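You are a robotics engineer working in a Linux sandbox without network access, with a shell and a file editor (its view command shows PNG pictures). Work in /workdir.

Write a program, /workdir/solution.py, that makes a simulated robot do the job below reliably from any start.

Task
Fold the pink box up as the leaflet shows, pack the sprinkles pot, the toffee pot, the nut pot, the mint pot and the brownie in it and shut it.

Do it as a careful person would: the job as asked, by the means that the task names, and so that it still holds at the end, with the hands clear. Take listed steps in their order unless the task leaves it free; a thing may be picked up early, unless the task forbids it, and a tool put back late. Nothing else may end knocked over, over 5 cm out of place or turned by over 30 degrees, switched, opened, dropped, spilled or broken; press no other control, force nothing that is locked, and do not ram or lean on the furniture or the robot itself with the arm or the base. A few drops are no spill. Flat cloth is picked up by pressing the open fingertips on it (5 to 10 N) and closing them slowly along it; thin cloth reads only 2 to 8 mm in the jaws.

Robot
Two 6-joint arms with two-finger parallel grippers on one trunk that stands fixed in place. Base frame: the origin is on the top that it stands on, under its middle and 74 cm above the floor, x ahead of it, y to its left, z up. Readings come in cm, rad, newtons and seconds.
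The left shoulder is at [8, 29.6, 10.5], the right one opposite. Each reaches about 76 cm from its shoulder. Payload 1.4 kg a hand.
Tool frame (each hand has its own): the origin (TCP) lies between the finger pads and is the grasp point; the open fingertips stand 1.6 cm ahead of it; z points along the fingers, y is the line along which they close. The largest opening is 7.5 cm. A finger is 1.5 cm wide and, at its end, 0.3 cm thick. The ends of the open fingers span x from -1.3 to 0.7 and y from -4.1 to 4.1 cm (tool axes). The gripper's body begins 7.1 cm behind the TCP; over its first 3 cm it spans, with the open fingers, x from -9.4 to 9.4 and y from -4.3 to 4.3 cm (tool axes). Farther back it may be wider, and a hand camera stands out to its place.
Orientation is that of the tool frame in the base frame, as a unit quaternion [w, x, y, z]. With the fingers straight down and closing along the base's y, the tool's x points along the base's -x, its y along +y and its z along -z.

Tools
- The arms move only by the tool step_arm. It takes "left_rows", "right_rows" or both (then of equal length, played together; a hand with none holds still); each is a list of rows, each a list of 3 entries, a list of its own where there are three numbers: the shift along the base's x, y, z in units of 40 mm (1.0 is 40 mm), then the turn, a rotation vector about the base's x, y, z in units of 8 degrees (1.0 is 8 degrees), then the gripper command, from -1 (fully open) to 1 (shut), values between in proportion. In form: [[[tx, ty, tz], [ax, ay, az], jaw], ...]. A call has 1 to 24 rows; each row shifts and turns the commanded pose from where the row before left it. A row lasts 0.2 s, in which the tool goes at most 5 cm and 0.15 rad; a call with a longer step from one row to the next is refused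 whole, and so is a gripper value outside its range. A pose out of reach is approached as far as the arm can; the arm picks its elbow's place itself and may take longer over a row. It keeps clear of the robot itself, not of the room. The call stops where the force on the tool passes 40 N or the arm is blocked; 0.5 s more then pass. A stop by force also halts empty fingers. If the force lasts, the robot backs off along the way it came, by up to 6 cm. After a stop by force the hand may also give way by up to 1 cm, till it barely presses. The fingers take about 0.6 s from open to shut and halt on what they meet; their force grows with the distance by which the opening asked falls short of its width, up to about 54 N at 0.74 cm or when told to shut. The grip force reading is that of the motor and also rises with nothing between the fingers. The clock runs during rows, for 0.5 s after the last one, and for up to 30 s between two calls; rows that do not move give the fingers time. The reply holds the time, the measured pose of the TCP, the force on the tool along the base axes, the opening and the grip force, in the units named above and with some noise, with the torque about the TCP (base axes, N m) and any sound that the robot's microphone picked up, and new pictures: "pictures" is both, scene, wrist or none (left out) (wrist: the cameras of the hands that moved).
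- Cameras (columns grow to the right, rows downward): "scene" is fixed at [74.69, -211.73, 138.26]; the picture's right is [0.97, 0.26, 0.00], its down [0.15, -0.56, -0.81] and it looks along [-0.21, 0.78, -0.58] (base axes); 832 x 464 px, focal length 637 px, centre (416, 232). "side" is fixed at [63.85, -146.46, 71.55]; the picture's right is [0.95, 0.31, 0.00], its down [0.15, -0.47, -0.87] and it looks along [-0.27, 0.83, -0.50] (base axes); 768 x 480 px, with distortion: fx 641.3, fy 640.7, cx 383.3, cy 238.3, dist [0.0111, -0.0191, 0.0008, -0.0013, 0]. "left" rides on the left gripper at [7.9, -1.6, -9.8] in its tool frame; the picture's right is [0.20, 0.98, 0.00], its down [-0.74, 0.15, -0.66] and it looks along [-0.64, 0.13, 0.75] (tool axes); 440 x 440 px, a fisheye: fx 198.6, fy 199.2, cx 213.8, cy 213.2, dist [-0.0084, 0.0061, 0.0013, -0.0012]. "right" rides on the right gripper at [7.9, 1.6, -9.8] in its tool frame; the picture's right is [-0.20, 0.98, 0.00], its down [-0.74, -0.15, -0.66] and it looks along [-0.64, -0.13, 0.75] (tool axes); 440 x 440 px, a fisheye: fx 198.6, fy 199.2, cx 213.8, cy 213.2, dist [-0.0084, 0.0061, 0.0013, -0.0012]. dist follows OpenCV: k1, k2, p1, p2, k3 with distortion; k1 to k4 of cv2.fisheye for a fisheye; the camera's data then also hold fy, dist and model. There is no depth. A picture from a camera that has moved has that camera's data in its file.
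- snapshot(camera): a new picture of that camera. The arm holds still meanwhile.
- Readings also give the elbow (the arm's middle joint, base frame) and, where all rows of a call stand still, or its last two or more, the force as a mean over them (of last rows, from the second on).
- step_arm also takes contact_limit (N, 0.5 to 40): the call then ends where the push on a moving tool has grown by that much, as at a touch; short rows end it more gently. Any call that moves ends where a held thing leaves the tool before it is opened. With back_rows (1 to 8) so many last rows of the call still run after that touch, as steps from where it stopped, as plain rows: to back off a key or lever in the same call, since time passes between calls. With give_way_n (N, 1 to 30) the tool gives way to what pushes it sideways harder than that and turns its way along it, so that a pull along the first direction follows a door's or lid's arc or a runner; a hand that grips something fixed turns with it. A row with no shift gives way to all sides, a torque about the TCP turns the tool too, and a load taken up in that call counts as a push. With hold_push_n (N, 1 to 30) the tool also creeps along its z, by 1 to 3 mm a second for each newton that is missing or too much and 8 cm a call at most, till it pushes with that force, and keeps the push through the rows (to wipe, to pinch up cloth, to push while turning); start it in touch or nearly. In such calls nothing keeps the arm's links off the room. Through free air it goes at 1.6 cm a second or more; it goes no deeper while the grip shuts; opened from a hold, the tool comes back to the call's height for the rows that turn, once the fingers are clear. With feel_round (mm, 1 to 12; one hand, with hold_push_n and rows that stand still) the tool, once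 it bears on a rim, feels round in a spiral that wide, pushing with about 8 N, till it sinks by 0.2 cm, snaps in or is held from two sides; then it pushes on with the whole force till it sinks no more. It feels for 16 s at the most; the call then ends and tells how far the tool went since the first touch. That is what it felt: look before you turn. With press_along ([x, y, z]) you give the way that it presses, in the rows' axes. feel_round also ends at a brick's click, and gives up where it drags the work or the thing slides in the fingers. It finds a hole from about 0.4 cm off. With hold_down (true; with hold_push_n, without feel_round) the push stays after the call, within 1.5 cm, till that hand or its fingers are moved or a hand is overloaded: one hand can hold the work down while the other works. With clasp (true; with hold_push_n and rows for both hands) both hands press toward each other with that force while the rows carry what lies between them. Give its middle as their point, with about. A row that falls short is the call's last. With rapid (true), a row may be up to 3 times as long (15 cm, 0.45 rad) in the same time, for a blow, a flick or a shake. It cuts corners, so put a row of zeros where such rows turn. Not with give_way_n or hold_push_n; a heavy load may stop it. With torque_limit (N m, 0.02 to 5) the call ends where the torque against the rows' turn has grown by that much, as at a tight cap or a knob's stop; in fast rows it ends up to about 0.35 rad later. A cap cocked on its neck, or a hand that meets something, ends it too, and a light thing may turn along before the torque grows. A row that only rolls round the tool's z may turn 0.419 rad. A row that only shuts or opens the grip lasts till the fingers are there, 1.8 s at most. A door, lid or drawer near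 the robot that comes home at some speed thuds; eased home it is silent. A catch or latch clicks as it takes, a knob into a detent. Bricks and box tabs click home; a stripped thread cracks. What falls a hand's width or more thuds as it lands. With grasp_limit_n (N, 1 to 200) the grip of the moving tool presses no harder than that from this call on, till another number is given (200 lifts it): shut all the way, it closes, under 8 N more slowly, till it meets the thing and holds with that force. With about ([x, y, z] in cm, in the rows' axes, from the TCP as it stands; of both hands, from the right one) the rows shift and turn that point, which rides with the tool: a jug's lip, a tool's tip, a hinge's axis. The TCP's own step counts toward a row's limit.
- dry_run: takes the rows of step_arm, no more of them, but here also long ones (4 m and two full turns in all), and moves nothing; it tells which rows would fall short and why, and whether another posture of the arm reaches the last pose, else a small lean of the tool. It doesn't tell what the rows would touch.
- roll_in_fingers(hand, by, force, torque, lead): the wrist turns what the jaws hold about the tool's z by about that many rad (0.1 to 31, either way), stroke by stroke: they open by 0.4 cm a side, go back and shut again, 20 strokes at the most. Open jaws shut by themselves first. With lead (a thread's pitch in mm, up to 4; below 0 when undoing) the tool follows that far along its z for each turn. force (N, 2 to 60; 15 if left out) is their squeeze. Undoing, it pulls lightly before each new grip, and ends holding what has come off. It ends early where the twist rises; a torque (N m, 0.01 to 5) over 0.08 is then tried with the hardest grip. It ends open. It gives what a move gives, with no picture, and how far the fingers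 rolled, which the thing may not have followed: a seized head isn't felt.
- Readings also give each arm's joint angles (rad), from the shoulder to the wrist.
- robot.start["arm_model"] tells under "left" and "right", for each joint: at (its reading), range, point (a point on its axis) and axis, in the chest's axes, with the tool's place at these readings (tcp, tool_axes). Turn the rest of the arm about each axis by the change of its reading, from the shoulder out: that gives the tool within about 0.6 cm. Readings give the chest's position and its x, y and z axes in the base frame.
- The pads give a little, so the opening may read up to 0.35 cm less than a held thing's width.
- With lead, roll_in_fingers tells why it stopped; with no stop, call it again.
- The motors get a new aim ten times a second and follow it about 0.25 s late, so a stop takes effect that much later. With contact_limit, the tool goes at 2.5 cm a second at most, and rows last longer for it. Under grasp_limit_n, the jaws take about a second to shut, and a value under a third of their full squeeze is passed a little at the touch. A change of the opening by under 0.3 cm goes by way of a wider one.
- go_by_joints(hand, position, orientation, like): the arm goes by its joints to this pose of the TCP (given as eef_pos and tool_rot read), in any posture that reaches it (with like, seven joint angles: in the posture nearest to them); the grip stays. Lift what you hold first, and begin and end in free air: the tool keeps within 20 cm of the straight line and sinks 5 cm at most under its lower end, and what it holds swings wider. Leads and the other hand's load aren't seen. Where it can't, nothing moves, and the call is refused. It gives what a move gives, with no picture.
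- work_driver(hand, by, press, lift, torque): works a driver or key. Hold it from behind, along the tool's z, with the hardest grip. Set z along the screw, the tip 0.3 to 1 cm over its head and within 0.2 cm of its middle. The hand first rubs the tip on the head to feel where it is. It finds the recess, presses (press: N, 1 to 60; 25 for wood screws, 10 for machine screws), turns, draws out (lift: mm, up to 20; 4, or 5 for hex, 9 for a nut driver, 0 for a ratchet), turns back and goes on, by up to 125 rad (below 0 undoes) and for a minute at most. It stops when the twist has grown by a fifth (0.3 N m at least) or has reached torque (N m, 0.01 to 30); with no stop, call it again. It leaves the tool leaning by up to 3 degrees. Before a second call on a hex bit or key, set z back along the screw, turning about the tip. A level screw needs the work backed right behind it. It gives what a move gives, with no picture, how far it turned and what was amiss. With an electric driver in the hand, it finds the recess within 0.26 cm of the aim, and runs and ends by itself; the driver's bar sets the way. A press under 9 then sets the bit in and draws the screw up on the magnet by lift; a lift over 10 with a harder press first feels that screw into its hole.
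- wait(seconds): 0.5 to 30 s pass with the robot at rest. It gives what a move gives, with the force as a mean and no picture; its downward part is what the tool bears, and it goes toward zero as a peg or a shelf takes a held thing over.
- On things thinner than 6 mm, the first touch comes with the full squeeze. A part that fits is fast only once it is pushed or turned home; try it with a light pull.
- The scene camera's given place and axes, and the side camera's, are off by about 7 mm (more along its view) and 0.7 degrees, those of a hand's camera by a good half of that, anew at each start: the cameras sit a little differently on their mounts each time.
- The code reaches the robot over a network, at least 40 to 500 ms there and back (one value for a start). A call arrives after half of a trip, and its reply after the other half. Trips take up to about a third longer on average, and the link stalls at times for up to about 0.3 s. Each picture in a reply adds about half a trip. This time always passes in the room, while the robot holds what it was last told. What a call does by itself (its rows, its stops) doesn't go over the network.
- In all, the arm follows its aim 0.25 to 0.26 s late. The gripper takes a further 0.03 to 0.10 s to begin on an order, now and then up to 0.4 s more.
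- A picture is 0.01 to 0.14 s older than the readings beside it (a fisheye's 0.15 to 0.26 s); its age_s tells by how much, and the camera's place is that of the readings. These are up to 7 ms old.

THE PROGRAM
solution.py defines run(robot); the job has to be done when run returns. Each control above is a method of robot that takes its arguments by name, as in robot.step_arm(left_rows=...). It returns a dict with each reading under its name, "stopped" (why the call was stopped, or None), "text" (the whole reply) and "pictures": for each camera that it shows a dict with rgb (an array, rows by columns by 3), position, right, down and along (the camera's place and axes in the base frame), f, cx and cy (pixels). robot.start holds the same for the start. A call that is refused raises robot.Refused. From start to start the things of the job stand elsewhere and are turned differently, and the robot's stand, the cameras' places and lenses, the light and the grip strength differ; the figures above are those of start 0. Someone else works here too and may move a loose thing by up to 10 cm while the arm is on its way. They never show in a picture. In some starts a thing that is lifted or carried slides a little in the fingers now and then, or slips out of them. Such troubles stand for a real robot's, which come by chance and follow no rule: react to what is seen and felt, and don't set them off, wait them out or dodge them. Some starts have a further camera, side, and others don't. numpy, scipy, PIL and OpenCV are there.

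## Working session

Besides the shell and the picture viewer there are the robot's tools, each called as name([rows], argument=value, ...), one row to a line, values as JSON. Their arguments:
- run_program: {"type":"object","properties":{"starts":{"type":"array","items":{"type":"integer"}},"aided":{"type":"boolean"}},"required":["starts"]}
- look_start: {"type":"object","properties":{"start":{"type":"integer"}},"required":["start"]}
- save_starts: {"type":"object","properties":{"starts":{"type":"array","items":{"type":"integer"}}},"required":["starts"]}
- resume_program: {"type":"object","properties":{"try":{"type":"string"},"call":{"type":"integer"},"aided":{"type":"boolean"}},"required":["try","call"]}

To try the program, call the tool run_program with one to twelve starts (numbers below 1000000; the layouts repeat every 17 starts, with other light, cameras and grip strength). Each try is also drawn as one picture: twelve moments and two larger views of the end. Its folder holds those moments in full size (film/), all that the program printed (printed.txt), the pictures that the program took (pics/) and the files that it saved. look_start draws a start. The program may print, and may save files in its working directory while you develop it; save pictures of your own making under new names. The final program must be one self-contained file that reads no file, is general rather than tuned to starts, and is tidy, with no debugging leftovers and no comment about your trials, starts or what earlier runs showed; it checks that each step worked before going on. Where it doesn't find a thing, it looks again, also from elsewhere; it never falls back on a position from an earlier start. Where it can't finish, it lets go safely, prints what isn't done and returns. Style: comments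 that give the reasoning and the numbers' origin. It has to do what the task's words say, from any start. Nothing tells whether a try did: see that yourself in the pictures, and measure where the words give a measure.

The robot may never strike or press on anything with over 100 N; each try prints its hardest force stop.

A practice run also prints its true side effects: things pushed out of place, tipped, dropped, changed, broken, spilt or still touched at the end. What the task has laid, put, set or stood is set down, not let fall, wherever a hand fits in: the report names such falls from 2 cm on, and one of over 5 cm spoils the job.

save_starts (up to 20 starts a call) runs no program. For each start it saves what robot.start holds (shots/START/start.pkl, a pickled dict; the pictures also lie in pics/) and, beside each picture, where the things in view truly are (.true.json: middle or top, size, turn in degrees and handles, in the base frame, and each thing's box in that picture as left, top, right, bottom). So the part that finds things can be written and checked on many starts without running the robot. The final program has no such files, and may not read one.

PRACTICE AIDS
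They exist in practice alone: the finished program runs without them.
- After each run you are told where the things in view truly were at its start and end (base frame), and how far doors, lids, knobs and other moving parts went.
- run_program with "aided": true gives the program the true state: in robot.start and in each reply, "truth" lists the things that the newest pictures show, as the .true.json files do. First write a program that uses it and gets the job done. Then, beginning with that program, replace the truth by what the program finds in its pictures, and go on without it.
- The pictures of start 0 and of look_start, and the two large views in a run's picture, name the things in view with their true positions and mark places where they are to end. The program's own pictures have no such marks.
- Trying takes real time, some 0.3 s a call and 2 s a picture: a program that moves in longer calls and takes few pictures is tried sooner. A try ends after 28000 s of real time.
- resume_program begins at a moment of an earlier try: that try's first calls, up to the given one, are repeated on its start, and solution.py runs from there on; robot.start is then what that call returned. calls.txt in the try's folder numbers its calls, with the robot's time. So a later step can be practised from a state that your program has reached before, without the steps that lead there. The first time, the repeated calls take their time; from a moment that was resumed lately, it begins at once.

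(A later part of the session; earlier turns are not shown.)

```bash
cd /workdir && cat src/30_fold.py dev/hooks.py dev/common.py dev/e10.py b.sh p.sh
```

```text
# ---------------------------------------------------------------- looking at the box
def place(s, n, yaw):
    """A place for the box: s along the table's edge, n away from it, from the robot's middle."""
    return np.array([s + n, n - s, 0]) / math.sqrt(2), rot(Z, yaw)


def between(a, b, n=6):
    turn = wrap(bearing(b[1][:, 0]) - bearing(a[1][:, 0]))
    return [(a[0] + (b[0] - a[0]) * t, rot(Z, turn * t) @ a[1]) for t in np.arange(1, n + 1) / n]


def upright(p, tilt=0.0, roll=0.0):
    """Fingers down and tilted outward, camera toward the shoulder."""
    return rot(np.cross(outward(p), Z), tilt) @ frame(-Z, -outward(p)) @ rot(Z, roll)


def glance(h, x, y, z, roll=0.0, over=8.0):
    """A picture with the fingers over this point of the box."""
    p = h.at(x, y, z); h.travel(*hover(p, upright(p, 0 if roll else 12, roll), 0), 7.5, over=over, grasp_limit_n=200)
    return h.view()


def look(h, y, z=11.0, moved=(1.0, 2.0), **unsure):
    """Look at the box from its left and from its right: one view alone leaves a wall's angle open."""
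    p, R = h.pose(); first = math.copysign(70, joints(p, R)[0][5])
    return h.study([glance(h, 0, y, z, roll) for roll in (first, -first)], moved, **unsure)


def best(plans):
    """Of several lists of poses, the index of the one that keeps farthest from the joints' stops."""
    return int(np.argmax([min(0.3, min(margin(*q[:2]) for q in plan)) - 0.002 * i for i, plan in enumerate(plans)]))


# ---------------------------------------------------------------- side walls
REACH = 1.7
WALLS = place(48, -8, 66)


def pinch_ear(h, side):
    """One finger holds the side wall down, the other takes the ear's end and tilts it up."""
    name = 'earF' + 'LR'[side > 0]; angle = h.angles[name]; top = 44 - angle
    o, u = h.at(side * 10.8, -8.8, 0), h.dir(-Y); axis = np.cross(u, Z)
    def pose(cam, pitch, at, z, lean, gap, press=0.0):
        R = rot(axis, lean) @ rot(-u * np.sign(cam @ axis), pitch) @ frame(-Z, cam)
        tip = o + at * u + Z * (z + 0.45 * abs(R[2, 0]) + max(0, 0.3 * math.sin(math.radians(lean))))
        return loaded(tip + gap / 2 * rot(axis, lean) @ u - REACH * R[:, 2], R, -press * Z, tip)
    ways = [(h.dir(c * X), pitch) for pitch in (0, 8, -8, 16, -16) for c in (-side, side)]
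    way = ways[best([[pose(*w, -1, 4, -3, 7.4), pose(*w, -1, 0, top, 6)] for w in ways])]
    p, R = pose(*way, -1, 1.3 + 5 * math.sin(math.radians(angle)), -3, 7.45)
    h.travel(p + 1.5 * Z, R, 7.45, over=7); h.settle(p, R)
    h.go(*pose(*way, -1, 0, -3, 7.45), speed=0.5, trimmed=True)
    h.go(*pose(*way, -1.2, 0, -3, 1 + 5.92 * math.cos(math.radians(angle))), 0, rest=2, grasp_limit_n=11, trimmed=True)
    gap = min(h.opening, 7)
    h.move([(*pose(*way, -1 + 0.6 * t, 0.35, top * t, gap - 0.8 * t, 12), 0) for t in (0.2, 0.4, 0.6, 0.8, 1)], turn=8, trimmed=True)
    p, R = h.pose(); h.go(p - 0.5 * R[:, 2] + 0.3 * Z, R, 7.5, grasp_limit_n=200)
    h.go(p - 3 * R[:, 2] + 3 * Z)
    h.study([glance(h, side * 6, -9, 9, over=6)], **{name: (20, 5, 35)})
    return h.angles[name]


def lift_side(h, side, to=None):
    """Clamp the raised ear across its two edges: it is a lever for the side wall, and a handle for the blank."""
    wall, ear = 'side' + 'LR'[side > 0], 'earF' + 'LR'[side > 0]; to = to or h.box()
    p = (side * 11.33, -8.8 - 3.5 * math.cos(math.radians(h.angles[ear])), 2.2)
    grips = [rot(-X, pitch) @ frame(-Z, Y) for pitch in (8, 14, 2, 20)]
    R = grips[best([[h.on(wall, p, R), h.on(wall, p, R, to, **{wall: 62})] for R in grips])]
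    q, Q = h.on(wall, p, R)
    h.travel(q + 3 * Z, Q, 6.5, over=7); h.settle(q + 0.4 * Z, Q, within=0.2)
    h.go(q, Q, trimmed=True); h.go(None, None, 0, rest=2, grasp_limit_n=40, trimmed=True)
    if np.linalg.norm(to[0] - h.box()[0]) > 0.1:
        h.move([(*h.on(wall, p, R, b), 0) for b in between(h.box(), to)], speed=1.5, turn=4, trimmed=True); h.put(to)
    h.move([(*h.on(wall, p, R, **{wall: a}), 0) for a in (10, 20, 30, 40, 50, 62, 50, 40, 30)], turn=6, trimmed=True)
    h.go(None, None, 6.5, grasp_limit_n=200, trimmed=True)
    q, Q = h.pose(); h.go(q - 5 * Q[:, 2])
    look(h, -4, 9, **{wall: (26, 10), ear: (h.angles[ear],)})


def fold_side(h, side):
    """Clamp the half-raised side wall and bend it far past upright, since it springs back by about 55 degrees."""
    wall, ear = 'side' + 'LR'[side > 0], 'earF' + 'LR'[side > 0]
    p = (side * 12.75, -2.5, CARD / 2); sweep = list(range(45, 146, 10))
    grips = [frame(rot(Z, side * pitch) @ (-side * X), Y) for pitch in (15, 22, 30, 38)]
    R = grips[best([[h.on(wall, p, R, **{wall: a}) for a in sweep] for R in grips])]
    # The lower finger goes in just under the wall's edge.
    q, Q = h.on(wall, p, R, **{wall: 45}); normal = h.dir(-side, 0, 1) / math.sqrt(2); gap = 4.0
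    edge = h.on(wall, (side * 13.8, p[1], 0), R)[0]
    start = q + normal * ((edge - q) @ normal - 0.5 + gap / 2)
    h.travel(start - 4 * Q[:, 2], Q, gap, over=7); h.settle(start - 3 * Q[:, 2], Q, within=0.2)
    h.go(start, Q, speed=1.5, trimmed=True)
    h.move([(start + (q - start) / 2, Q, 2.0), (q, Q, 0)], speed=0.5, rest=2, grasp_limit_n=40, trimmed=True)
    h.move([(*h.on(wall, p, R, **{wall: a}), 0) for a in sweep], turn=6, trimmed=True)
    h.move([(*h.on(wall, p, R, **{wall: a}), 0) for a in (130, 115, 100, 85)], turn=7, trimmed=True)
    h.go(None, None, 3, grasp_limit_n=200, trimmed=True)
    q, Q = h.pose(); h.go(q - 5 * Q[:, 2])
    look(h, -2, **{wall: (76, 50, 25), ear: (-2, 15)})


def tipped(box, hinge, degrees):
    """The box's pose when it is turned about the crease at this y, which stays on the table."""
    c, B = box; at = c + B @ [0, hinge, 0]; H = rot(B[:, 0], degrees)
    return at + H @ (c - at), H @ B


def carry(h, *stations, spots=(0, -5, 5), depth=2.6):
    """Hold the box by a side wall and take it through these poses, each a list of small steps."""
    plans = []
    for side in (-1, 1):
        wall = 'side' + 'LR'[side > 0]
        for y in spots:
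            for pitch in (10, 25, 18, -5, -20):
                for cam in (Y, -Y):
                    p, R = (side * (13.8 + REACH - depth), y, CARD / 2), frame(rot(Z, side * pitch) @ (-side * X), cam)
                    plans.append([h.on(wall, p, R, b) for b in [h.box()] + sum(stations, [])])
    (q, Q), *way = plans[best(plans)]
    h.travel(q - (depth + 1) * Q[:, 2], Q, 3.5); h.go(q, Q, speed=1.5)
    h.go(None, None, 0, rest=2, grasp_limit_n=200)
    for steps in stations:
        h.move([(*w, 0) for w in way[:len(steps)]], speed=1.5, turn=4, rest=1); way = way[len(steps):]
    h.put(stations[-1][-1])
    h.go(None, None, 3)
    q, Q = h.pose(); h.go(q - (depth + 2.4) * Q[:, 2])


# ---------------------------------------------------------------- the second hand
def hold_down(g, h, x, y, force=14):
    """The other hand presses on this point of the card, so that the box stays where it is."""
    h.draw_in(-50); g.hear(h); g.draw_in(bearing(g.at(-x, y, 0) - SHOULDER))
    views = [g.view()]
    for back, z in ((8, 12), (0, 5)):
        p = g.at(-x, y, z); p -= back * outward(p)
        g.travel(*hover(p, upright(p, 20), 0), over=5); views.append(g.view())
    g.learn_mount(views); g.study(views, (0, 0))
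    tip = g.at(-x, y, CARD)
    ways = [[(tip - REACH * R[:, 2], R)] for R in (upright(tip, tilt) for tilt in range(25, 41, 5))]
    (p, R), = ways[best(ways)]
    g.move([(p + 2 * Z, R, 0), (p + 0.5 * Z, R, 0)], speed=1.5)
    g.move([], rest=20, hold_push_n=force, hold_down=True, press_along=[0, 0, -1]); SHOW(g)


def let_go(g):
    g.sync(); p, R = g.pose(); g.go(p + 7 * Z, R); g.draw_in()


# ---------------------------------------------------------------- ears
EARS = place(54, -1, 45)
# The edges of the shut fingers in tool axes, from the tip 5 cm up, as the hand's camera shows them.
FINGERS = np.array([(x, side * (0.3 + 0.2 * d), 1.6 - d) for d in np.arange(0, 5.1, 0.25)
                    for x in (-0.7 - 0.65 * d, 0.7 + 0.08 * d) for side in (-1, 1)])


def touch(point, push, R, depth):
    """The TCP's place when the shut fingers, reaching so far below this point of an upright card's
    top edge, touch it from behind; and the slope of the side that touches."""
    rim = (FINGERS - TIP * Z) @ R.T
    near = (rim[rim[:, 2] < depth] @ push).max()
    return point - depth * Z - near * push - TIP * R[:, 2], (near - (rim[:4] @ push).max()) / depth


def fold_ear(h, side, end):
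    """Push the ear round with the shut fingers, far past square."""
    ear = 'ear' + 'FB'[end > 0] + 'LR'[side > 0]; start = h.angles[ear]
    def path(tilt, roll, swing):
        way, slopes = [], []
        for a in (start - 16, *np.linspace(start, 162, 12)):
            point, A = h.on(ear, (side * 13.5, end * 13.1, 0), np.eye(3), **{ear: a})
            R = upright(point, tilt, roll + side * end * swing * (a - 80))
            p, slope = touch(point, unit(A[:, 2] * [1, 1, 0]), R, 2.4)
            way.append((p, R)); slopes.append(slope)
        return min(0.2, min(margin(*q) for q in [(way[0][0] + 3.5 * Z, way[0][1])] + way)) - 0.2 * np.mean(slopes[4:]) - 0.0005 * abs(tilt), way
    _, way = max((path(tilt, roll, swing) for tilt in (-10, 0, 10, 20, 30) for roll in (-80, -40, 0, 40, 80) for swing in (-0.4, 0, 0.4)), key=lambda w: w[0])
    p, R = way[0]
    h.travel(p + 3.5 * Z, R, 0, grasp_limit_n=200)
    h.move([(*q, 0) for q in way], speed=1.5, rest=1); PEEK(h)
    h.move([(*q, 0) for q in way[-2:5:-1]] + [(*hover(*way[6], 7), 0)], speed=2)
    look(h, end * 2 - 4, **{ear: (85, 60, 30, 0), 'side' + ear[-1]: (h.angles['side' + ear[-1]],)})


# ---------------------------------------------------------------- the front wall
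FRONT = place(39.5, -1, 41)


def across(h, y, z, gap, lean, push=(0.0, 0.0)):
    """Jaws along the box, with the tip of the leading pad at this place and pushing so hard (y, z)."""
    R = h.box()[1] @ rot(X, lean) @ rot(-Y, 10) @ frame(-Z, -X); tip = h.at(-0.7, y, z + 0.08)
    ahead = h.dir(rot(X, lean) @ Y)
    return (*loaded(tip - gap / 2 * ahead - REACH * R[:, 2], R, h.dir(0, *push), tip), gap)


def roll_front(h):
    """Raise the front wall with the backs of the fingers, sweep the inner wall over, and squeeze the two together."""
    start = h.angles['front']; way = []
    for a in np.linspace(start, 90, 8):
        c, s = math.cos(math.radians(a)), math.sin(math.radians(a)); deep = 2.0
        along = np.interp(a, (20, 60), (6, 0))
        way.append(across(h, -9.75 - 10.65 * c, 10.65 * s - deep, 0, 14 - a / 7.5, (along * c + 3.5 * s, 2 * c - along * s)))
    for a, gap, lean in ((15, 0, 2), (30, 2, 4), (45, 4, 7), (60, 5, 10), (75, 5, 13), (90, 5, 15)):
        c, s = math.cos(math.radians(a)), math.sin(math.radians(a))
        way.append(across(h, -9.2 + 3.7 * s - 0.5 * c, 5.35 + 3.7 * c + 0.5 * s, gap, lean, (2 + 4 * c, -5 * s)))
    p, R, _ = across(h, -11.2 - 10.65 * math.cos(math.radians(start)), 10.65 * math.sin(math.radians(start)) - 2.2, 0, 10)
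    h.travel(p, R, 0, over=9); h.move(way[:8], speed=1.2); PEEK(h)
    h.move(way[8:], speed=1.0); PEEK(h)
    way = [across(h, y, z, gap, lean, (3, -down)) for y, z, gap, lean, down in (
        (-5.35, 5.0, 4.6, 14, 5), (-5.5, 4.2, 4.1, 11, 5), (-5.8, 3.5, 3.6, 8, 4), (-6.2, 2.9, 3.1, 5, 4), (-6.7, 2.5, 2.6, 3, 3),
        (-7.2, 2.2, 2.1, 1, 2), (-7.7, 2.1, 1.6, 0, 2))]
    for p, R, gap in way: h.go(p, R, gap, speed=2); PEEK(h)
    h.go(*across(h, -8.8, 2.1, 0, 0, (2, -2)), rest=3, grasp_limit_n=35); PEEK(h)
    h.go(None, None, 3, grasp_limit_n=200); p, R = h.pose(); h.go(p + 6 * Z, R); PEEK(h)

# ======== development hooks
import pickle, sys, os, time
np.set_printoptions(precision=2,suppress=True,linewidth=200)
class Counted:
    def __init__(s,robot,n=0): s.robot=robot; s.n=n; s.start=robot.start; s.Refused=robot.Refused; s.truth={}; s.note(robot.start)
    def note(s,r):
        s.fresh=[t['name'] for t in r.get('truth') or []]
        for t in r.get('truth') or []: s.truth[t['name']]=t
    def __getattr__(s,k):
        f=getattr(s.robot,k)
        def g(**kw):
            s.n+=1; r=f(**kw); s.note(r); return r
        return g
def where():
    f=sys._getframe(2)
    while f.f_code.co_name in ('move','go','trim','fit','look','travel','settle','glance','draw_in'): f=f.f_back
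    return f'{f.f_code.co_name}:{f.f_lineno}'
def CHECK(h,steps):
    m=[margin(p,R) for p,R,g in steps]
    if m and min(m)<0.02: i=int(np.argmin(m)); print('   !! margin',round(min(m),2),'row',i,'of',len(m),where(),joints(*steps[i][:2])[0])
    worst=99
    for p,R,g in steps:
        P=(np.vstack([HULL,[(4+a,b,-16.6) for a in(-4,4) for b in (-4,4)]])@R.T+p)@h.M; S,N=.707*(P[:,0]-P[:,1]),.707*(P[:,0]+P[:,1])
        worst=min(worst,np.max([17.5-S,S-62,P[:,2]-27,.89*(16.5+.085*(S-18)+.5*P[:,2]-N)],0).min())
    if worst<3: print('   !! leaflet',round(worst,1),h.name,where())
    if steps and min(lowest(p,R) for p,R,g in steps)<-1.5: print('   !! low',min(lowest(p,R) for p,R,g in steps),where())
LOG=[]
def SHOW(h):
    LOG.append((h.cmd,h.read_p,h.read_R,h.force,h.M[1,1]*h.M@np.array(h.reply[h.name+'_torque']),h.reply['stopped']))
    if type(h.robot.robot).__name__!='Mock': pickle.dump(LOG,open('moves.pkl','wb'))
    r=h.reply; p,R=h.pose(); a,A=h.aim(); c,B=h.box()
    extra=[l[:150] for l in r['text'].split('\n') if l and not l.startswith(('left_','right_','chest','clock','stop','picture')) and 'allow a turn' not in l]
    print(f"#{h.robot.n}{h.name[0]} {where():15s} t={r['clock']:.0f} box{B.T@(p-c)} err{B.T@(p-a)} r{np.degrees(B.T@log(R@A.T)).round(1)} F{(B.T@h.force).round(0)} o={h.opening}/{h.gap:.2f} g={r[h.name+'_grip_force']} {(r['stopped'] or '')[:110]}",extra or '')
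SHORT={'left side':'sideL','right side':'sideR','left front ear':'earFL','right front ear':'earFR','left back ear':'earBL','right back ear':'earBR','front wall':'front','wall top':'top','inner wall':'inner','back wall':'back','lid':'lid','lid flap':'flap','left lid wing':'wingL','right lid wing':'wingR'}
def TRUTH(h):
    if not hasattr(h.robot,'fresh'): return ''
    out=[]
    for n in h.robot.fresh:
        t=h.robot.truth[n]
        if 'moves' in t and abs(t['now'])>1.4: out.append(f"{SHORT.get(n[9:],n)}={t['now']:.0f}")
        elif n=='pink box': out.append(f"BOX{t['centre']} {t['yaw']:.0f} tilt{t['tilt']}".replace(', ',','))
    return ' '.join(sorted(out))
def draw_fit(view,f,k=2):
    im=cv2.resize(view.rgb[...,::-1],None,fx=k,fy=k,interpolation=cv2.INTER_CUBIC).copy()
    if f:
        e=edge_points(view,f['R'],f['p'],f['angles']); hit=set(f['e']['k'][f['hit']])
        for uv,i in zip(e['uv'],e['k']):
            cv2.circle(im,tuple(np.round((uv+.5)*k*16-8).astype(int)),14,(0,255,0) if i in hit else (0,0,255),-1,cv2.LINE_AA,4)
    return im
def FIT(h,views,fits,free):
    sd=dict(zip(CREASES,np.degrees(np.sqrt(np.diag(h.P)[FOLDS])))); A=h.angles
    print(f"#{h.robot.n}    fit {h.name[0]}",' '.join(f"{f['hit'][f['plain']].sum()}/{f['plain'].sum()}+{f['hit'][~f['plain']].sum()}/{(~f['plain']).sum()}" if f else 'none' for f in fits),f"box{h.x[BOX][:2].round(1)} {math.degrees(h.x[17]):.1f}",' '.join(f"{n}={A[n]:.0f}~{sd[n]:.1f}" for n in free),'| T:',TRUTH(h))
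    if type(h.robot.robot).__name__!='Mock': cv2.imwrite(f'fit{h.robot.n:03d}.jpg',np.hstack([draw_fit(v,f,1.4) for v,f in zip(views,fits)]))
def SAVE(tag,*hands,**more):
    d=[{k:v for k,v in h.__dict__.items() if k not in('robot','reply')} for h in hands]; robot=hands[0].robot
    if type(robot.robot).__name__!='Mock': pickle.dump((robot.n,d,more),open(f'state_{tag}.pkl','wb'))
    print(f'=== saved {tag} at call {robot.n}')
def LOAD(robot,path):
    n,d,more=pickle.loads(bytes.fromhex(STATES[path])); robot=Counted(robot,n)
    if isinstance(d,dict): d=[d]
    hands=[Hand(robot,d[0]['name']),Hand(robot,'left' if d[0]['name']=='right' else 'right')]
    for h,e in zip(hands,d):
        if 'angles' in e:
            h.x[:18]=e.pop('x'); h.P[:18,:18]=e.pop('P'); h.expect(0.1,**e.pop('angles'))
        h.__dict__.update(e)
    return hands
def BEGIN(robot):
    robot=Counted(robot); t=robot.truth['pink box']; h=Hand(robot,'right' if t['centre'][1]<0 else 'left')
    m=h.M[1,1]; h.x[BOX]=t['centre'][0],m*t['centre'][1],math.radians(t['yaw'] if m>0 else 180-t['yaw']); return h
def PEEK(h,cam='side'):
    r=h.robot.snapshot(camera=cam); print(f'#{h.robot.n}    peek',TRUTH(h))
def down(h,pitch=0,lean=0,roll=0):
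    """fingers down, camera toward the lid; pitch: tips away from the lid; lean: tips toward box +x"""
    return rot(h.dir(0,-1,0),lean)@rot(h.dir(-1,0,0),pitch)@frame(-Z,h.dir(Y))@rot(Z,roll)
def calibrate(h):
    views=[]
    for x,y,z,pi,le,ro in [(0,0,12,5,0,0),(0,-12,8,20,0,0),(6,0,6,10,25,0),(0,-8,7,5,0,70),(-8,-2,5,25,-25,0),(0,-8,6,10,0,-60),(0,4,5,-10,0,0),(0,-4,18,30,0,0)]:
        h.go(h.at(x,y,z),down(h,pi,le,ro),rest=0)
        v=h.view(); views.append(v)
        if len(views)==1: h.learn_mount(views)
        h.study([v],(0,0))
    h.learn_mount(views)
def run(robot):
    try: job(robot)
    except (Stopped,GiveUp) as e:
        import traceback; print('ABORT',repr(e)[:200],[f'{f.name}:{f.lineno}' for f in traceback.extract_tb(e.__traceback__)][1:])
def job(robot):
    h,g=LOAD(robot,'038_start3/state_a.pkl')
    carry(h,between(h.box(),FRONT)); h.study([glance(h,0,-2,11,60)],(1.5,3))
    hold_down(g,h,-1.5,3.5,18)
    h.study([glance(h,-2,-13,11,60)],front=(15,))
    SAVE('a',h,g)
    roll_front(h)
    SAVE('b',h,g)
cat src/[0-8]*.py dev/hooks.py dev/common.py $1 > solution.py
python3 - $1 <<'P'
import re,sys
open('solution.py','a').write('\nSTATES='+repr({p:open('runs/'+p,'rb').read().hex() for p in re.findall(r"LOAD\(robot,'([^']+)'",open(sys.argv[1]).read())})+'\n')
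P
d=$(ls -td runs/* | head -1); echo $d; date +%T; cut -c1-${1:-220} $d/printed.txt
```

```bash
cd /workdir && cut -c1-260 runs/039_start3/printed.txt; ls runs/039_start3 runs/039_start3/pics runs/039_start3/film; cat dev/mock.py dev/mont.py
```

```text
#188r carry:685       t=377 box[10.81  1.9   7.75] err[-0.31  0.39  0.49] r[0.7 0.5 0.6] F[0. 1. 1.] o=3.51/3.50 g=0.1  
#189r carry:685       t=378 box[9.81 0.49 4.32] err[-0.24  0.51  0.14] r[ 0.6  0.1 -0.4] F[ 2. -1.  0.] o=3.51/3.50 g=0.1  
#190r carry:686       t=379 box[9.94 0.36 4.27] err[-0.14  0.38  0.09] r[ 0.4  0.  -0.3] F[-1.  1. -1.] o=0.21/0.00 g=57.3  
#191r carry:688       t=383 box[ 6.63 14.1   4.21] err[-0.03 -0.17  0.04] r[-0.5  0.3  0.8] F[ 3. -1. -0.] o=0.21/0.00 g=56.9  
#192r carry:690       t=384 box[10.02 -0.07  4.26] err[-0.07 -0.06  0.09] r[-0.3  0.4  0.4] F[-1.  1. -1.] o=2.99/3.00 g=0.0  
#193r carry:691       t=385 box[11.97  1.93  8.49] err[ 0.45 -0.14 -0.03] r[-0.7 -0.7  0.8] F[-1.  0. -1.] o=2.99/3.00 g=0.0  
#194r job:867         t=387 box[-0.16 -1.81 10.99] err[-0.17  0.21 -0.01] r[-0.2  1.1 -0.6] F[ 2. -2. -0.] o=7.52/7.50 g=0.0  
#195    fit r 79/81+176/250 box[ 28.2 -29.7] 41.6  | T: BOX[27.4,-30.3,0.2] 41 tilt0 earBL=80 earBR=80 earFL=88 earFR=85 front=15 sideL=64 sideR=70
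#196r hold_down:697   t=391 box[-1.24 -4.16 17.92] err[-0.25  0.25 -0.05] r[ 0.6  0.6 -0.8] F[ 0.  0. -1.] o=7.52/7.50 g=0.0  
#197r hold_down:697   t=394 box[-17.56  -9.63  17.96] err[-0.07  0.51 -0.01] r[ 0.4  0.4 -0.6] F[ 1.  1. -1.] o=7.52/7.50 g=0.0  
#198l hold_down:697   t=395 box[-11.76  37.55  17.72] err[ 0.06  0.09 -0.21] r[-0.3 -0.4  0. ] F[ 0.  1. -2.] o=7.5/7.50 g=0.0  
#199l hold_down:697   t=396 box[-13.12  37.    17.85] err[ 0.02  0.17 -0.08] r[-0.  -0.3  0.1] F[-1.  2. -2.] o=7.5/7.50 g=0.0  
#201l hold_down:701   t=400 box[-1.67 11.06 12.19] err[0.06 0.21 0.21] r[-0.6 -0.8  1.1] F[-3.  5. -2.] o=7.5/7.50 g=0.1  
#203l hold_down:701   t=403 box[1.66 3.48 5.19] err[ 0.17 -0.05  0.23] r[-1.2 -0.7  1.1] F[-2.  3. -1.] o=7.5/7.50 g=0.0  
#204    fit l 213/251+304/348 99/103+272/346 99/100+169/203 box[27.4 29.8] 138.5  | T: BOX[27.4,-30.3,0.2] 41 tilt0 earBL=80 earBR=80 earFL=88 earFR=85 front=15 sideL=64 sideR=70
#205l hold_down:706   t=406 box[0.9  5.23 2.08] err[-0.19  0.82 -0.09] r[1.  0.1 0.6] F[ 1. -4.  1.] o=0.0/0.00 g=43.9  
#206l hold_down:707   t=410 box[1.53 3.92 1.5 ] err[ 0.44 -0.49 -0.67] r[-3.  -1.8  0.8] F[-3.  6. 17.] o=0.0/0.00 g=44.0  
#207r job:869         t=413 box[ -1.99 -12.89  11.21] err[0.   0.13 0.2 ] r[-0.4 -0.3  0.9] F[-1.  2. -1.] o=7.52/7.50 g=0.1  
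#208    fit r 127/132+94/132 box[ 28.8 -31.6] 41.6 front=15~0.6 | T: BOX[28.0,-32.2,0.2] 41 tilt0 earBL=80 earBR=80 earFL=88 earFR=85 front=14 sideL=64
=== saved a at call 208
#209r roll_front:770  t=419 box[ -1.19 -21.56   2.68] err[-0.2   0.22  0.38] r[-0.   0.5 -0.2] F[-1.  3. -0.] o=0.0/0.00 g=43.6  
#210r roll_front:770  t=423 box[-1.23 -9.04 10.41] err[-0.01 -0.48  0.01] r[-1.1 -0.4  1. ] F[ 0. -3.  1.] o=0.0/0.00 g=43.8  
#211    peek BOX[28.0,-32.4,0.2] 41 tilt0 earBL=80 earBR=80 earFL=91 earFR=90 front=90 inner=6 sideL=64 top=6
#212r roll_front:771  t=426 box[-1.2  -7.34  7.36] err[-0.21  0.82  0.63] r[ 1.   0.4 -1. ] F[1. 0. 9.] o=4.99/5.00 g=0.2  
#213    peek BOX[28.0,-32.4,0.1] 41 tilt0 earBL=80 earBR=80 earFL=142 earFR=142 front=104 inner=13 sideL=68 top=48
#214r roll_front:775  t=428 box[-1.17 -6.75  6.99] err[-0.1   0.66  0.94] r[ 0.8 -0.5 -0.4] F[ 1. -7. 23.] o=4.57/4.60 g=0.3  
#215    peek BOX[28.0,-32.4,0.1] 41 tilt0 earBL=80 earBR=80 earFL=146 earFR=147 front=105 inner=18 sideL=70 top=48
#216r roll_front:775  t=429 box[-1.25 -6.42  6.75] err[-0.14  0.7   1.34] r[ 0.6 -0.6 -0.4] F[ 1. -7. 35.] o=4.09/4.10 g=1.4  
#217    peek BOX[28.0,-32.4,0.1] 41 tilt0 earBL=80 earBR=80 earFL=148 earFR=148 front=104 inner=22 sideL=70 top=47
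#218r roll_front:775  t=430 box[-1.17 -6.6   7.22] err[0. 0. 0.] r[0. 0. 0.] F[ 1. -2. 18.] o=3.79/3.60 g=9.4 stopped in row 1 (right hand): the force on the tool passed its limit at 50 N (the readings are from after the 
ABORT Stopped('stopped in row 1 (right hand): the force on the tool passed its limit at 50 N (the readings are from after the stop); the commanded pose is now the measured one') ['job:871', 'roll_front:775', 'go:449', 'move:446']
runs/039_start3:
calls.txt
film
film.png
fit195.jpg
fit204.jpg
fit208.jpg
moves.pkl
pics
printed.txt
solution.py
state_a.pkl

runs/039_start3/film:
00_336s.png
01_336s.png
02_354s.png
03_354s.png
04_377s.png
05_377s.png
06_397s.png
07_397s.png
08_419s.png
09_419s.png
10_430s.png
11_430s.png

runs/039_start3/pics:
233_right.json
233_right.png
242_right.json
242_right.png
247_left.json
247_left.png
250_left.json
250_left.png
252_left.json
252_left.png
256_right.json
256_right.png
260_side.json
260_side.png
262_side.json
262_side.png
264_side.json
264_side.png
266_side.json
266_side.png
import sys,copy; sys.path.insert(0,'dev'); sys.path.insert(0,'.')
import numpy as np, cam
from scipy.spatial.transform import Rotation as Rot
import io,contextlib,solution
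class Mock:
    mock=1
    class Refused(Exception): pass
    def __init__(s,n,box=None):
        s.start=cam.start(n); s.start['truth']=list(cam.truth(n).values()); s.r=dict(s.start); s.r['text']=''; s.r['stopped']=None
        if box:
            for t in s.start['truth']:
                if t['name']=='pink box': t['centre']=[box[0],box[1],0.2]; t['yaw']=box[2]
    def step_arm(s,**kw):
        s.r=dict(s.r)
        for h in ('left','right'):
            for t,a,j in kw.get(h+'_rows') or []:
                assert np.linalg.norm(t)*4<=5 and np.linalg.norm(a)*8<=8.59,(t,a)
                s.r[h+'_eef_pos']=list(np.array(s.r[h+'_eef_pos'])+4*np.array(t))
                q=s.r[h+'_tool_rot']; q=(Rot.from_rotvec(np.radians(a)*8)*Rot.from_quat([q[1],q[2],q[3],q[0]])).as_quat()
                s.r[h+'_tool_rot']=[q[3],q[0],q[1],q[2]]; s.r[h+'_opening']=max(0.25,round((1-j)*3.75,2)); s.r[h+'_grip_force']=10
        return s.r
    def snapshot(s,**kw): return s.r
    def wait(s,**kw): return s.r
def study(s,views,moved=None,**unsure):
    s.expect(**{n:g[0] for n,g in unsure.items()}); return [dict(hit=np.ones(300,bool),plain=np.ones(300,bool),score=300) for v in views]
solution.Hand.study=study; solution.Hand.learn_mount=lambda s,v:None
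L0=solution.LOAD
def LOAD(robot,path):
    hands=L0(robot,path); r=robot.r
    for h in hands:
        r[h.name+'_eef_pos']=list(h.M@h.cmd[0]); q=Rot.from_matrix(h.M@h.cmd[1]@h.M).as_quat(); r[h.name+'_tool_rot']=[q[3],*q[:3]]
    return hands
solution.LOAD=LOAD
f=io.StringIO()
try:
    with contextlib.redirect_stdout(f): solution.run(Mock(int(sys.argv[1]),list(map(float,sys.argv[2:])) or None))
finally:
    for l in f.getvalue().split('\n'):
        if '!!' in l or 'ABORT' in l or l.startswith('plan'): print(l)
print('mock done')
import sys,cv2,numpy as np,glob
# usage: mont.py out cols scale files...
out,cols,k=sys.argv[1],int(sys.argv[2]),float(sys.argv[3]); fs=sys.argv[4:]
ims=[]
for f in fs:
    crop=None
    if '@' in f: f,c=f.split('@'); crop=list(map(int,c.split(',')))
    for g in sorted(glob.glob(f)):
        i=cv2.imread(g)
        if crop: i=i[crop[1]:crop[3],crop[0]:crop[2]]
        i=cv2.resize(i,None,fx=k,fy=k,interpolation=cv2.INTER_CUBIC if k>1 else cv2.INTER_AREA)
        cv2.putText(i,g.split('/')[-1][:-4],(3,14),0,0.5,(0,255,255),1); ims.append(i)
h=max(i.shape[0] for i in ims); w=max(i.shape[1] for i in ims)
ims=[cv2.copyMakeBorder(i,0,h-i.shape[0],0,w-i.shape[1],0) for i in ims]
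while len(ims)%cols: ims.append(np.zeros_like(ims[0]))
cv2.imwrite(out,np.vstack([np.hstack(ims[r:r+cols]) for r in range(0,len(ims),cols)]))
```

View /workdir/start0/pics/000_side.png

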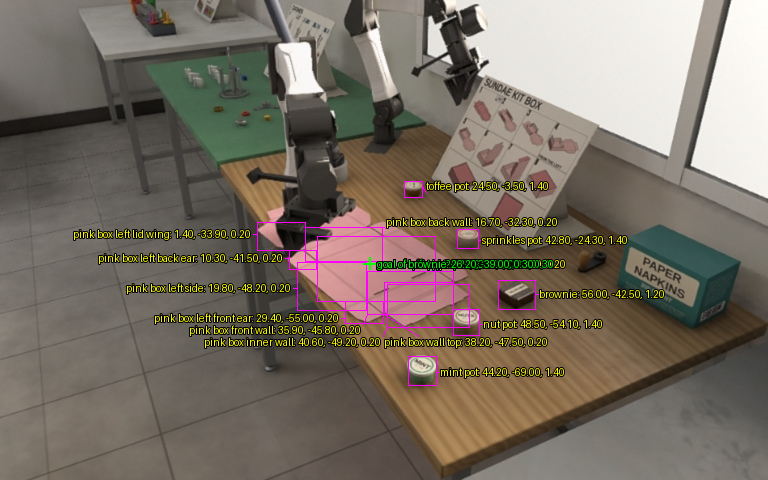

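```bash
cd /workdir && python3 dev/mont.py /tmp/m.png 2 2.6 'runs/039_start3/pics/26*_side.png@240,130,520,330'
```

```text
(no output)
```

View /tmp/m.png

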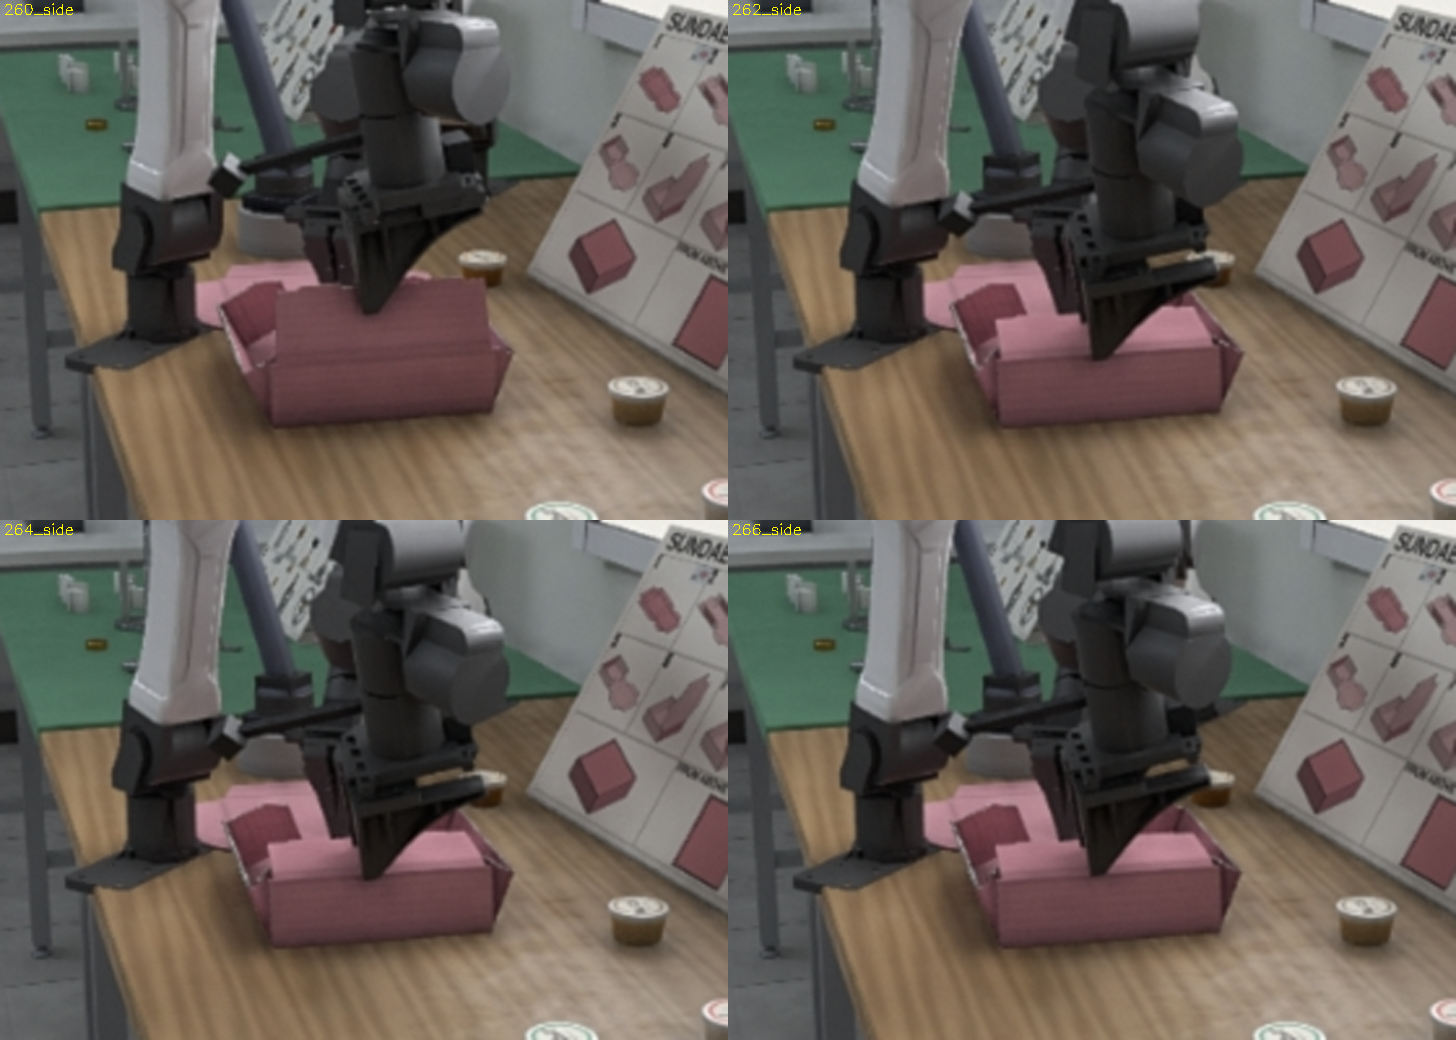

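```bash
cd /workdir
cat dev/e5.py dev/e6.py dev/e7.py dev/e9.py; grep -n "saved\|fit\|peek" runs/032_start3/printed.txt | cut -c1-200; grep -n "fold_side" runs/032_start3/printed.txt | cut -c1-170
```

```text
def watch(h,c,guess):
    f=scan(h,c.name,[guess-15,guess,guess+15],learn=False,slack=(0.5,2)); tips(h,f)
def run(robot):
    h=LOAD(robot,'025_start3/state_a.pkl'); s=-1; r=5.15
    def crease():
        c=Crease(h.at(s*8.65,-3,0),h.dir(s*X),h.dir(Y),20); c.name='sideL'; return c
    def look():
        h.go(h.at(s*6,-2,7),down(h,10)); h.loosen(.5,2); a=h.angles['sideL']; scan(h,'sideL',(a-45,a-30,a-15,a))
    c=crease(); a=1.8; g=7.4
    P=c.pose(-a,1.3,-2,g); h.go(P[0]+2*Z,P[1],g); h.go(*P,speed=1.5); h.trim(*P[:2])
    h.go(*c.pose(-a,0.3-.5,-2,g),speed=0.5)
    h.go(*c.pose(-a-0.5,0.3-.5,-2,r+a)[:2],0,rest=2,grasp_limit_n=13); watch(h,c,12)
    for L in (8,16,24,30):
        g=min(h.opening,7)-0.25
        h.go(*c.pose(-1.2,0.42,L,g,press=20,push=5)[:2],0,turn=4); watch(h,c,12+1.3*L)
    p,R=h.pose(); h.go(*c.pose(-1.2,0.42,5,6.5,press=15)[:2],0,turn=3); watch(h,c,30)
    h.go(*c.pose(-1.2,1,0,7.5),grasp_limit_n=200); h.go(h.aim()[0]+4*Z); look()
    SAVE(h,'a')
def run(robot):
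    h=LOAD(robot,'030_start3/state_a.pkl'); r=5.92
    def look(name,lo=-60):
        h.go(h.at(-7,-11,9),down(h,15,0,0)); h.loosen(1,2); a=h.angles[name]; scan(h,name,np.arange(a+lo,a+40,15))
    def clamp(th,d,gap):
        c=Crease(h.at(-10.8,-8.8,0),h.dir(-Y),h.dir(X),0)
        R=c.R(th-90); return c.o+0.15*Z+rot(c.axis,th)@c.u*d,R,gap
    look('earFL',-15)
    for to,waits in ((135,[30]*4),(55,[]),(100,[]),(135,[1])):
        a=h.angles['earFL']
        P=clamp(a,3.5,6); h.go(P[0]+5*Z,*P[1:]); h.go(*P); h.go(None,None,0,rest=2,grasp_limit_n=25)
        h.move([clamp(t,3.3,0) for t in np.linspace(a,to,8)],turn=5); h.view(); print('PEAK',TRUTH(h))
        for w in waits: h.robot.wait(seconds=w)
        back=90 if to>90 else 70
        h.move([clamp(t,3.3,0) for t in np.linspace(to,back,5)],turn=5)
        h.go(None,None,6,grasp_limit_n=200); h.go(h.aim()[0]+6*Z); look('earFL',-30)
    h.robot.wait(seconds=30); look('earFL',-15)
def run(robot):
    h=LOAD(robot,'016_start3/state_cal.pkl')
    for side in (-1,1):
        for k in range(4):
            if pinch_ear(h,side)>15: break
        lift_side(h,side,WALLS if side<0 else None)
    SAVE(h,'a')
    for side in (-1,1): fold_side(h,side)
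    SAVE(h,'b')
def job(robot):
    h,g=LOAD(robot,'036_start3/state_a.pkl')
    for k in range(3):
        lift_front(h)
        if h.angles['front']>17: break
    else: return
    SAVE('b',h,g)
    roll_front(h)
    SAVE('c',h,g)
12:#28    fit 257/271 d[ 0.1 -0.1  0.6][-0.05 -0.86 -0.01] tcp[-5.86 -9.94  9.07] box[ 28.08 -38.7 ] 64.5 earFL=20.2~1.2 | T: BOX [27.2, -39.2, 0.2] 64.0 tilt 0, earFL=19.2
25:#41    fit 237/303 d[ 0.2  0.1 -0.7][ 0.32 -0.49 -0.01] tcp[-4.92 -4.26  8.96] box[ 27.68 -39.61] 66.7 sideL=27.1~1.4 earFL=18.6~1.3 | T: BOX [26.9, -40.2, 0.2] 67.0 tilt 0, sideL=25.8, earFL=17.7,
37:#53    fit 276/285 d[ 0.1  0.1 -2.2][ 0.52 -2.02  0.07] tcp[  5.96 -11.13   9.12] box[ 25.75 -39.37] 68.9 earFR=12.9~1.4 | T: BOX [25.0, -39.9, 0.2] 69.0 tilt 0, earFR=13.6, earFL=17.7, sideL=25.6
49:#65    fit 276/296 d[ 0.1  0.2 -1.1][ 0.16 -0.52  0.05] tcp[ 5.83 -9.6   9.16] box[ 25.27 -39.38] 70.0 earFR=18.3~2.0 | T: BOX [24.5, -39.8, 0.2] 70.0 tilt 0, earFR=18.7, earFL=17.7, sideL=25.6
61:#77    fit 250/290 d[0.1 0.  0.4][ 0.12 -0.42  0.03] tcp[ 5.23 -4.23  9.14] box[ 24.79 -39.37] 69.6 sideR=27.4~3.0 earFR=16.0~1.9 | T: BOX [24.1, -39.9, 0.2] 69.0 tilt 0, sideR=25.3, earFR=14.6, si
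62:=== saved a at call 77
67:#82    peek BOX [24.1, -39.9, 0.2] 69.0 tilt 0, sideL=25.3, earFL=17.7, sideR=25.3
69:#84    peek BOX [24.4, -39.2, 0.2] 69.0 tilt 0, sideL=41.7, earFL=17.7, sideR=25.1
71:#86    peek BOX [24.8, -40.4, 0.2] 70.0 tilt 0, sideL=142.5, earFL=-10.7, earBL=-10.6, sideR=24.8, inner=1.3, earFR=15.0
76:#91    fit 270/308 d[ 0.2 -0.1  2.1][0.79 1.05 0.04] tcp[ 1.2  -1.04 11.09] box[ 25.32 -40.68] 67.5 sideL=6.1~0.8 earFL=20.1~8.0 | T: BOX [24.5, -41.3, 0.2] 67.0 tilt 0, sideL=75.5, sideR=24.7, ear
81:#96    peek BOX [24.5, -41.3, 0.2] 67.0 tilt 0, sideR=24.7, earFR=15.1, inner=1.3, sideL=75.5
83:#98    peek BOX [24.4, -42.1, 0.2] 67.0 tilt 0, sideR=41.9, earFR=15.1, inner=1.2, sideL=75.2
85:#100    peek BOX [25.4, -41.0, 0.2] 66.0 tilt 0, sideR=142.3, earFR=-10.1, earBR=-10.1, sideL=75.0, inner=1.3, earFL=-2.7
90:#105    fit 175/302 d[ 0.1  0.  -1.4][-1.14  0.37  0.  ] tcp[-1.58 -1.6  11.16] box[ 26.21 -39.63] 68.9 sideR=84.0~0.9 earFR=22.5~4.1 | T: BOX [25.3, -40.5, 0.2] 68.0 tilt 0, sideL=74.9, sideR=75.3
91:=== saved b at call 105
63:#78 fold_side:621      t=135 box[-14.25  -1.01   5.77] err[ 0.1  -0.    0.27] r[-1.  -0.3  0.3] F[ 2.  2. -0.] o=4.01/4.00 g=0.1  
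64:#79 fold_side:621      t=136 box[-13.61  -1.24   5.03] err[0.08 0.15 0.19] r[-0.  -0.4  0.6] F[-2. -1.  0.] o=4.01/4.00 g=0.0  
65:#80 fold_side:621      t=137 box[-13.79  -1.45   4.76] err[-0.01  0.08  0.09] r[ 0.1 -0.3  0.5] F[-3. -0. -1.] o=4.01/4.00 g=0.0  
66:#81 fold_side:622      t=139 box[-11.86  -2.09   3.19] err[-0.05  0.57  0.49] r[ 1.4 -0.2  0.3] F[-5.  1.  3.] o=3.94/4.00 g=0.0  
68:#83 fold_side:623      t=140 box[-11.15  -2.48   3.47] err[0.49 0.18 0.61] r[ 0.8 -2.1 -0.5] F[-4.  1.  2.] o=0.25/0.00 g=28.8  
70:#85 fold_side:624      t=146 box[-5.4  -3.33  2.93] err[-0.03 -0.66  0.61] r[-1.7  0.8  0.3] F[-0. -2.  6.] o=0.34/0.00 g=33.8  
72:#87 fold_side:625      t=149 box[-10.04  -2.8    4.64] err[-0.94 -0.14  0.58] r[-0.6  2.9 -1.7] F[-2.  4. 16.] o=0.24/0.00 g=33.1  
73:#88 fold_side:626      t=150 box[-9.37 -2.76  4.25] err[-0.25 -0.08  0.19] r[-0.2  0.4 -0.8] F[-0.  0.  1.] o=3.03/3.00 g=0.5  
74:#89 fold_side:627      t=151 box[-10.09  -1.21   8.78] err[-0.42 -0.34 -0.09] r[-0.6  0.8 -1. ] F[ 1. -1. -1.] o=3.02/3.00 g=0.1  
75:#90 fold_side:628      t=153 box[ 0.07 -2.07 11.08] err[ 0.07 -0.05  0.08] r[-0.5 -0.1  0.8] F[ 0.  1. -1.] o=7.52/7.50 g=0.2  
77:#92 fold_side:621      t=158 box[14.31 -1.33  6.04] err[-0.12  0.15  0.4 ] r[ 0.2  0.2 -0.2] F[ 0. -0.  1.] o=4.0/4.00 g=0.1  
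78:#93 fold_side:621      t=159 box[13.66 -1.36  5.08] err[-0.09  0.38  0.12] r[ 0.4  0.  -0.6] F[ 3. -1. -0.] o=4.0/4.00 g=0.0  
79:#94 fold_side:621      t=160 box[13.8  -1.81  4.89] err[-0.03  0.31  0.06] r[ 0.1 -0.3 -0.7] F[-2.  2.  0.] o=4.0/4.00 g=0.0  
80:#95 fold_side:622      t=161 box[11.76 -2.29  3.03] err[-0.03  0.6   0.25] r[ 1.   0.1 -0.5] F[7. 1. 6.] o=4.01/4.00 g=0.0  
82:#97 fold_side:623      t=164 box[11.1  -2.61  3.41] err[-0.55  0.28  0.48] r[0.6 1.8 0.1] F[3. 0. 2.] o=0.25/0.00 g=35.1  
84:#99 fold_side:624      t=170 box[ 5.44 -3.27  3.11] err[ 0.07 -0.38  0.73] r[-0.4 -1.7 -1.1] F[ 0. -2.  7.] o=0.35/0.00 g=35.0  
86:#101 fold_side:625      t=173 box[ 9.78 -2.44  4.69] err[0.68 0.46 0.57] r[ 0.8 -2.6  1. ] F[ 1.  5. 19.] o=0.22/0.00 g=29.9  
87:#102 fold_side:626      t=174 box[ 9.19 -2.73  4.26] err[0.08 0.2  0.14] r[ 0.4 -0.5  0.2] F[0. 1. 1.] o=3.06/3.00 g=0.2  
88:#103 fold_side:627      t=175 box[ 9.84 -1.88  9.02] err[ 0.28 -0.43 -0.06] r[-0.7 -0.8  0.6] F[-1. -1. -1.] o=3.06/3.00 g=0.0  
89:#104 fold_side:628      t=177 box[-0.22 -2.05 11.17] err[-0.22 -0.03  0.17] r[-0.4  0.5 -0.7] F[-0. -3.  1.] o=7.5/7.50 g=0.0  
```

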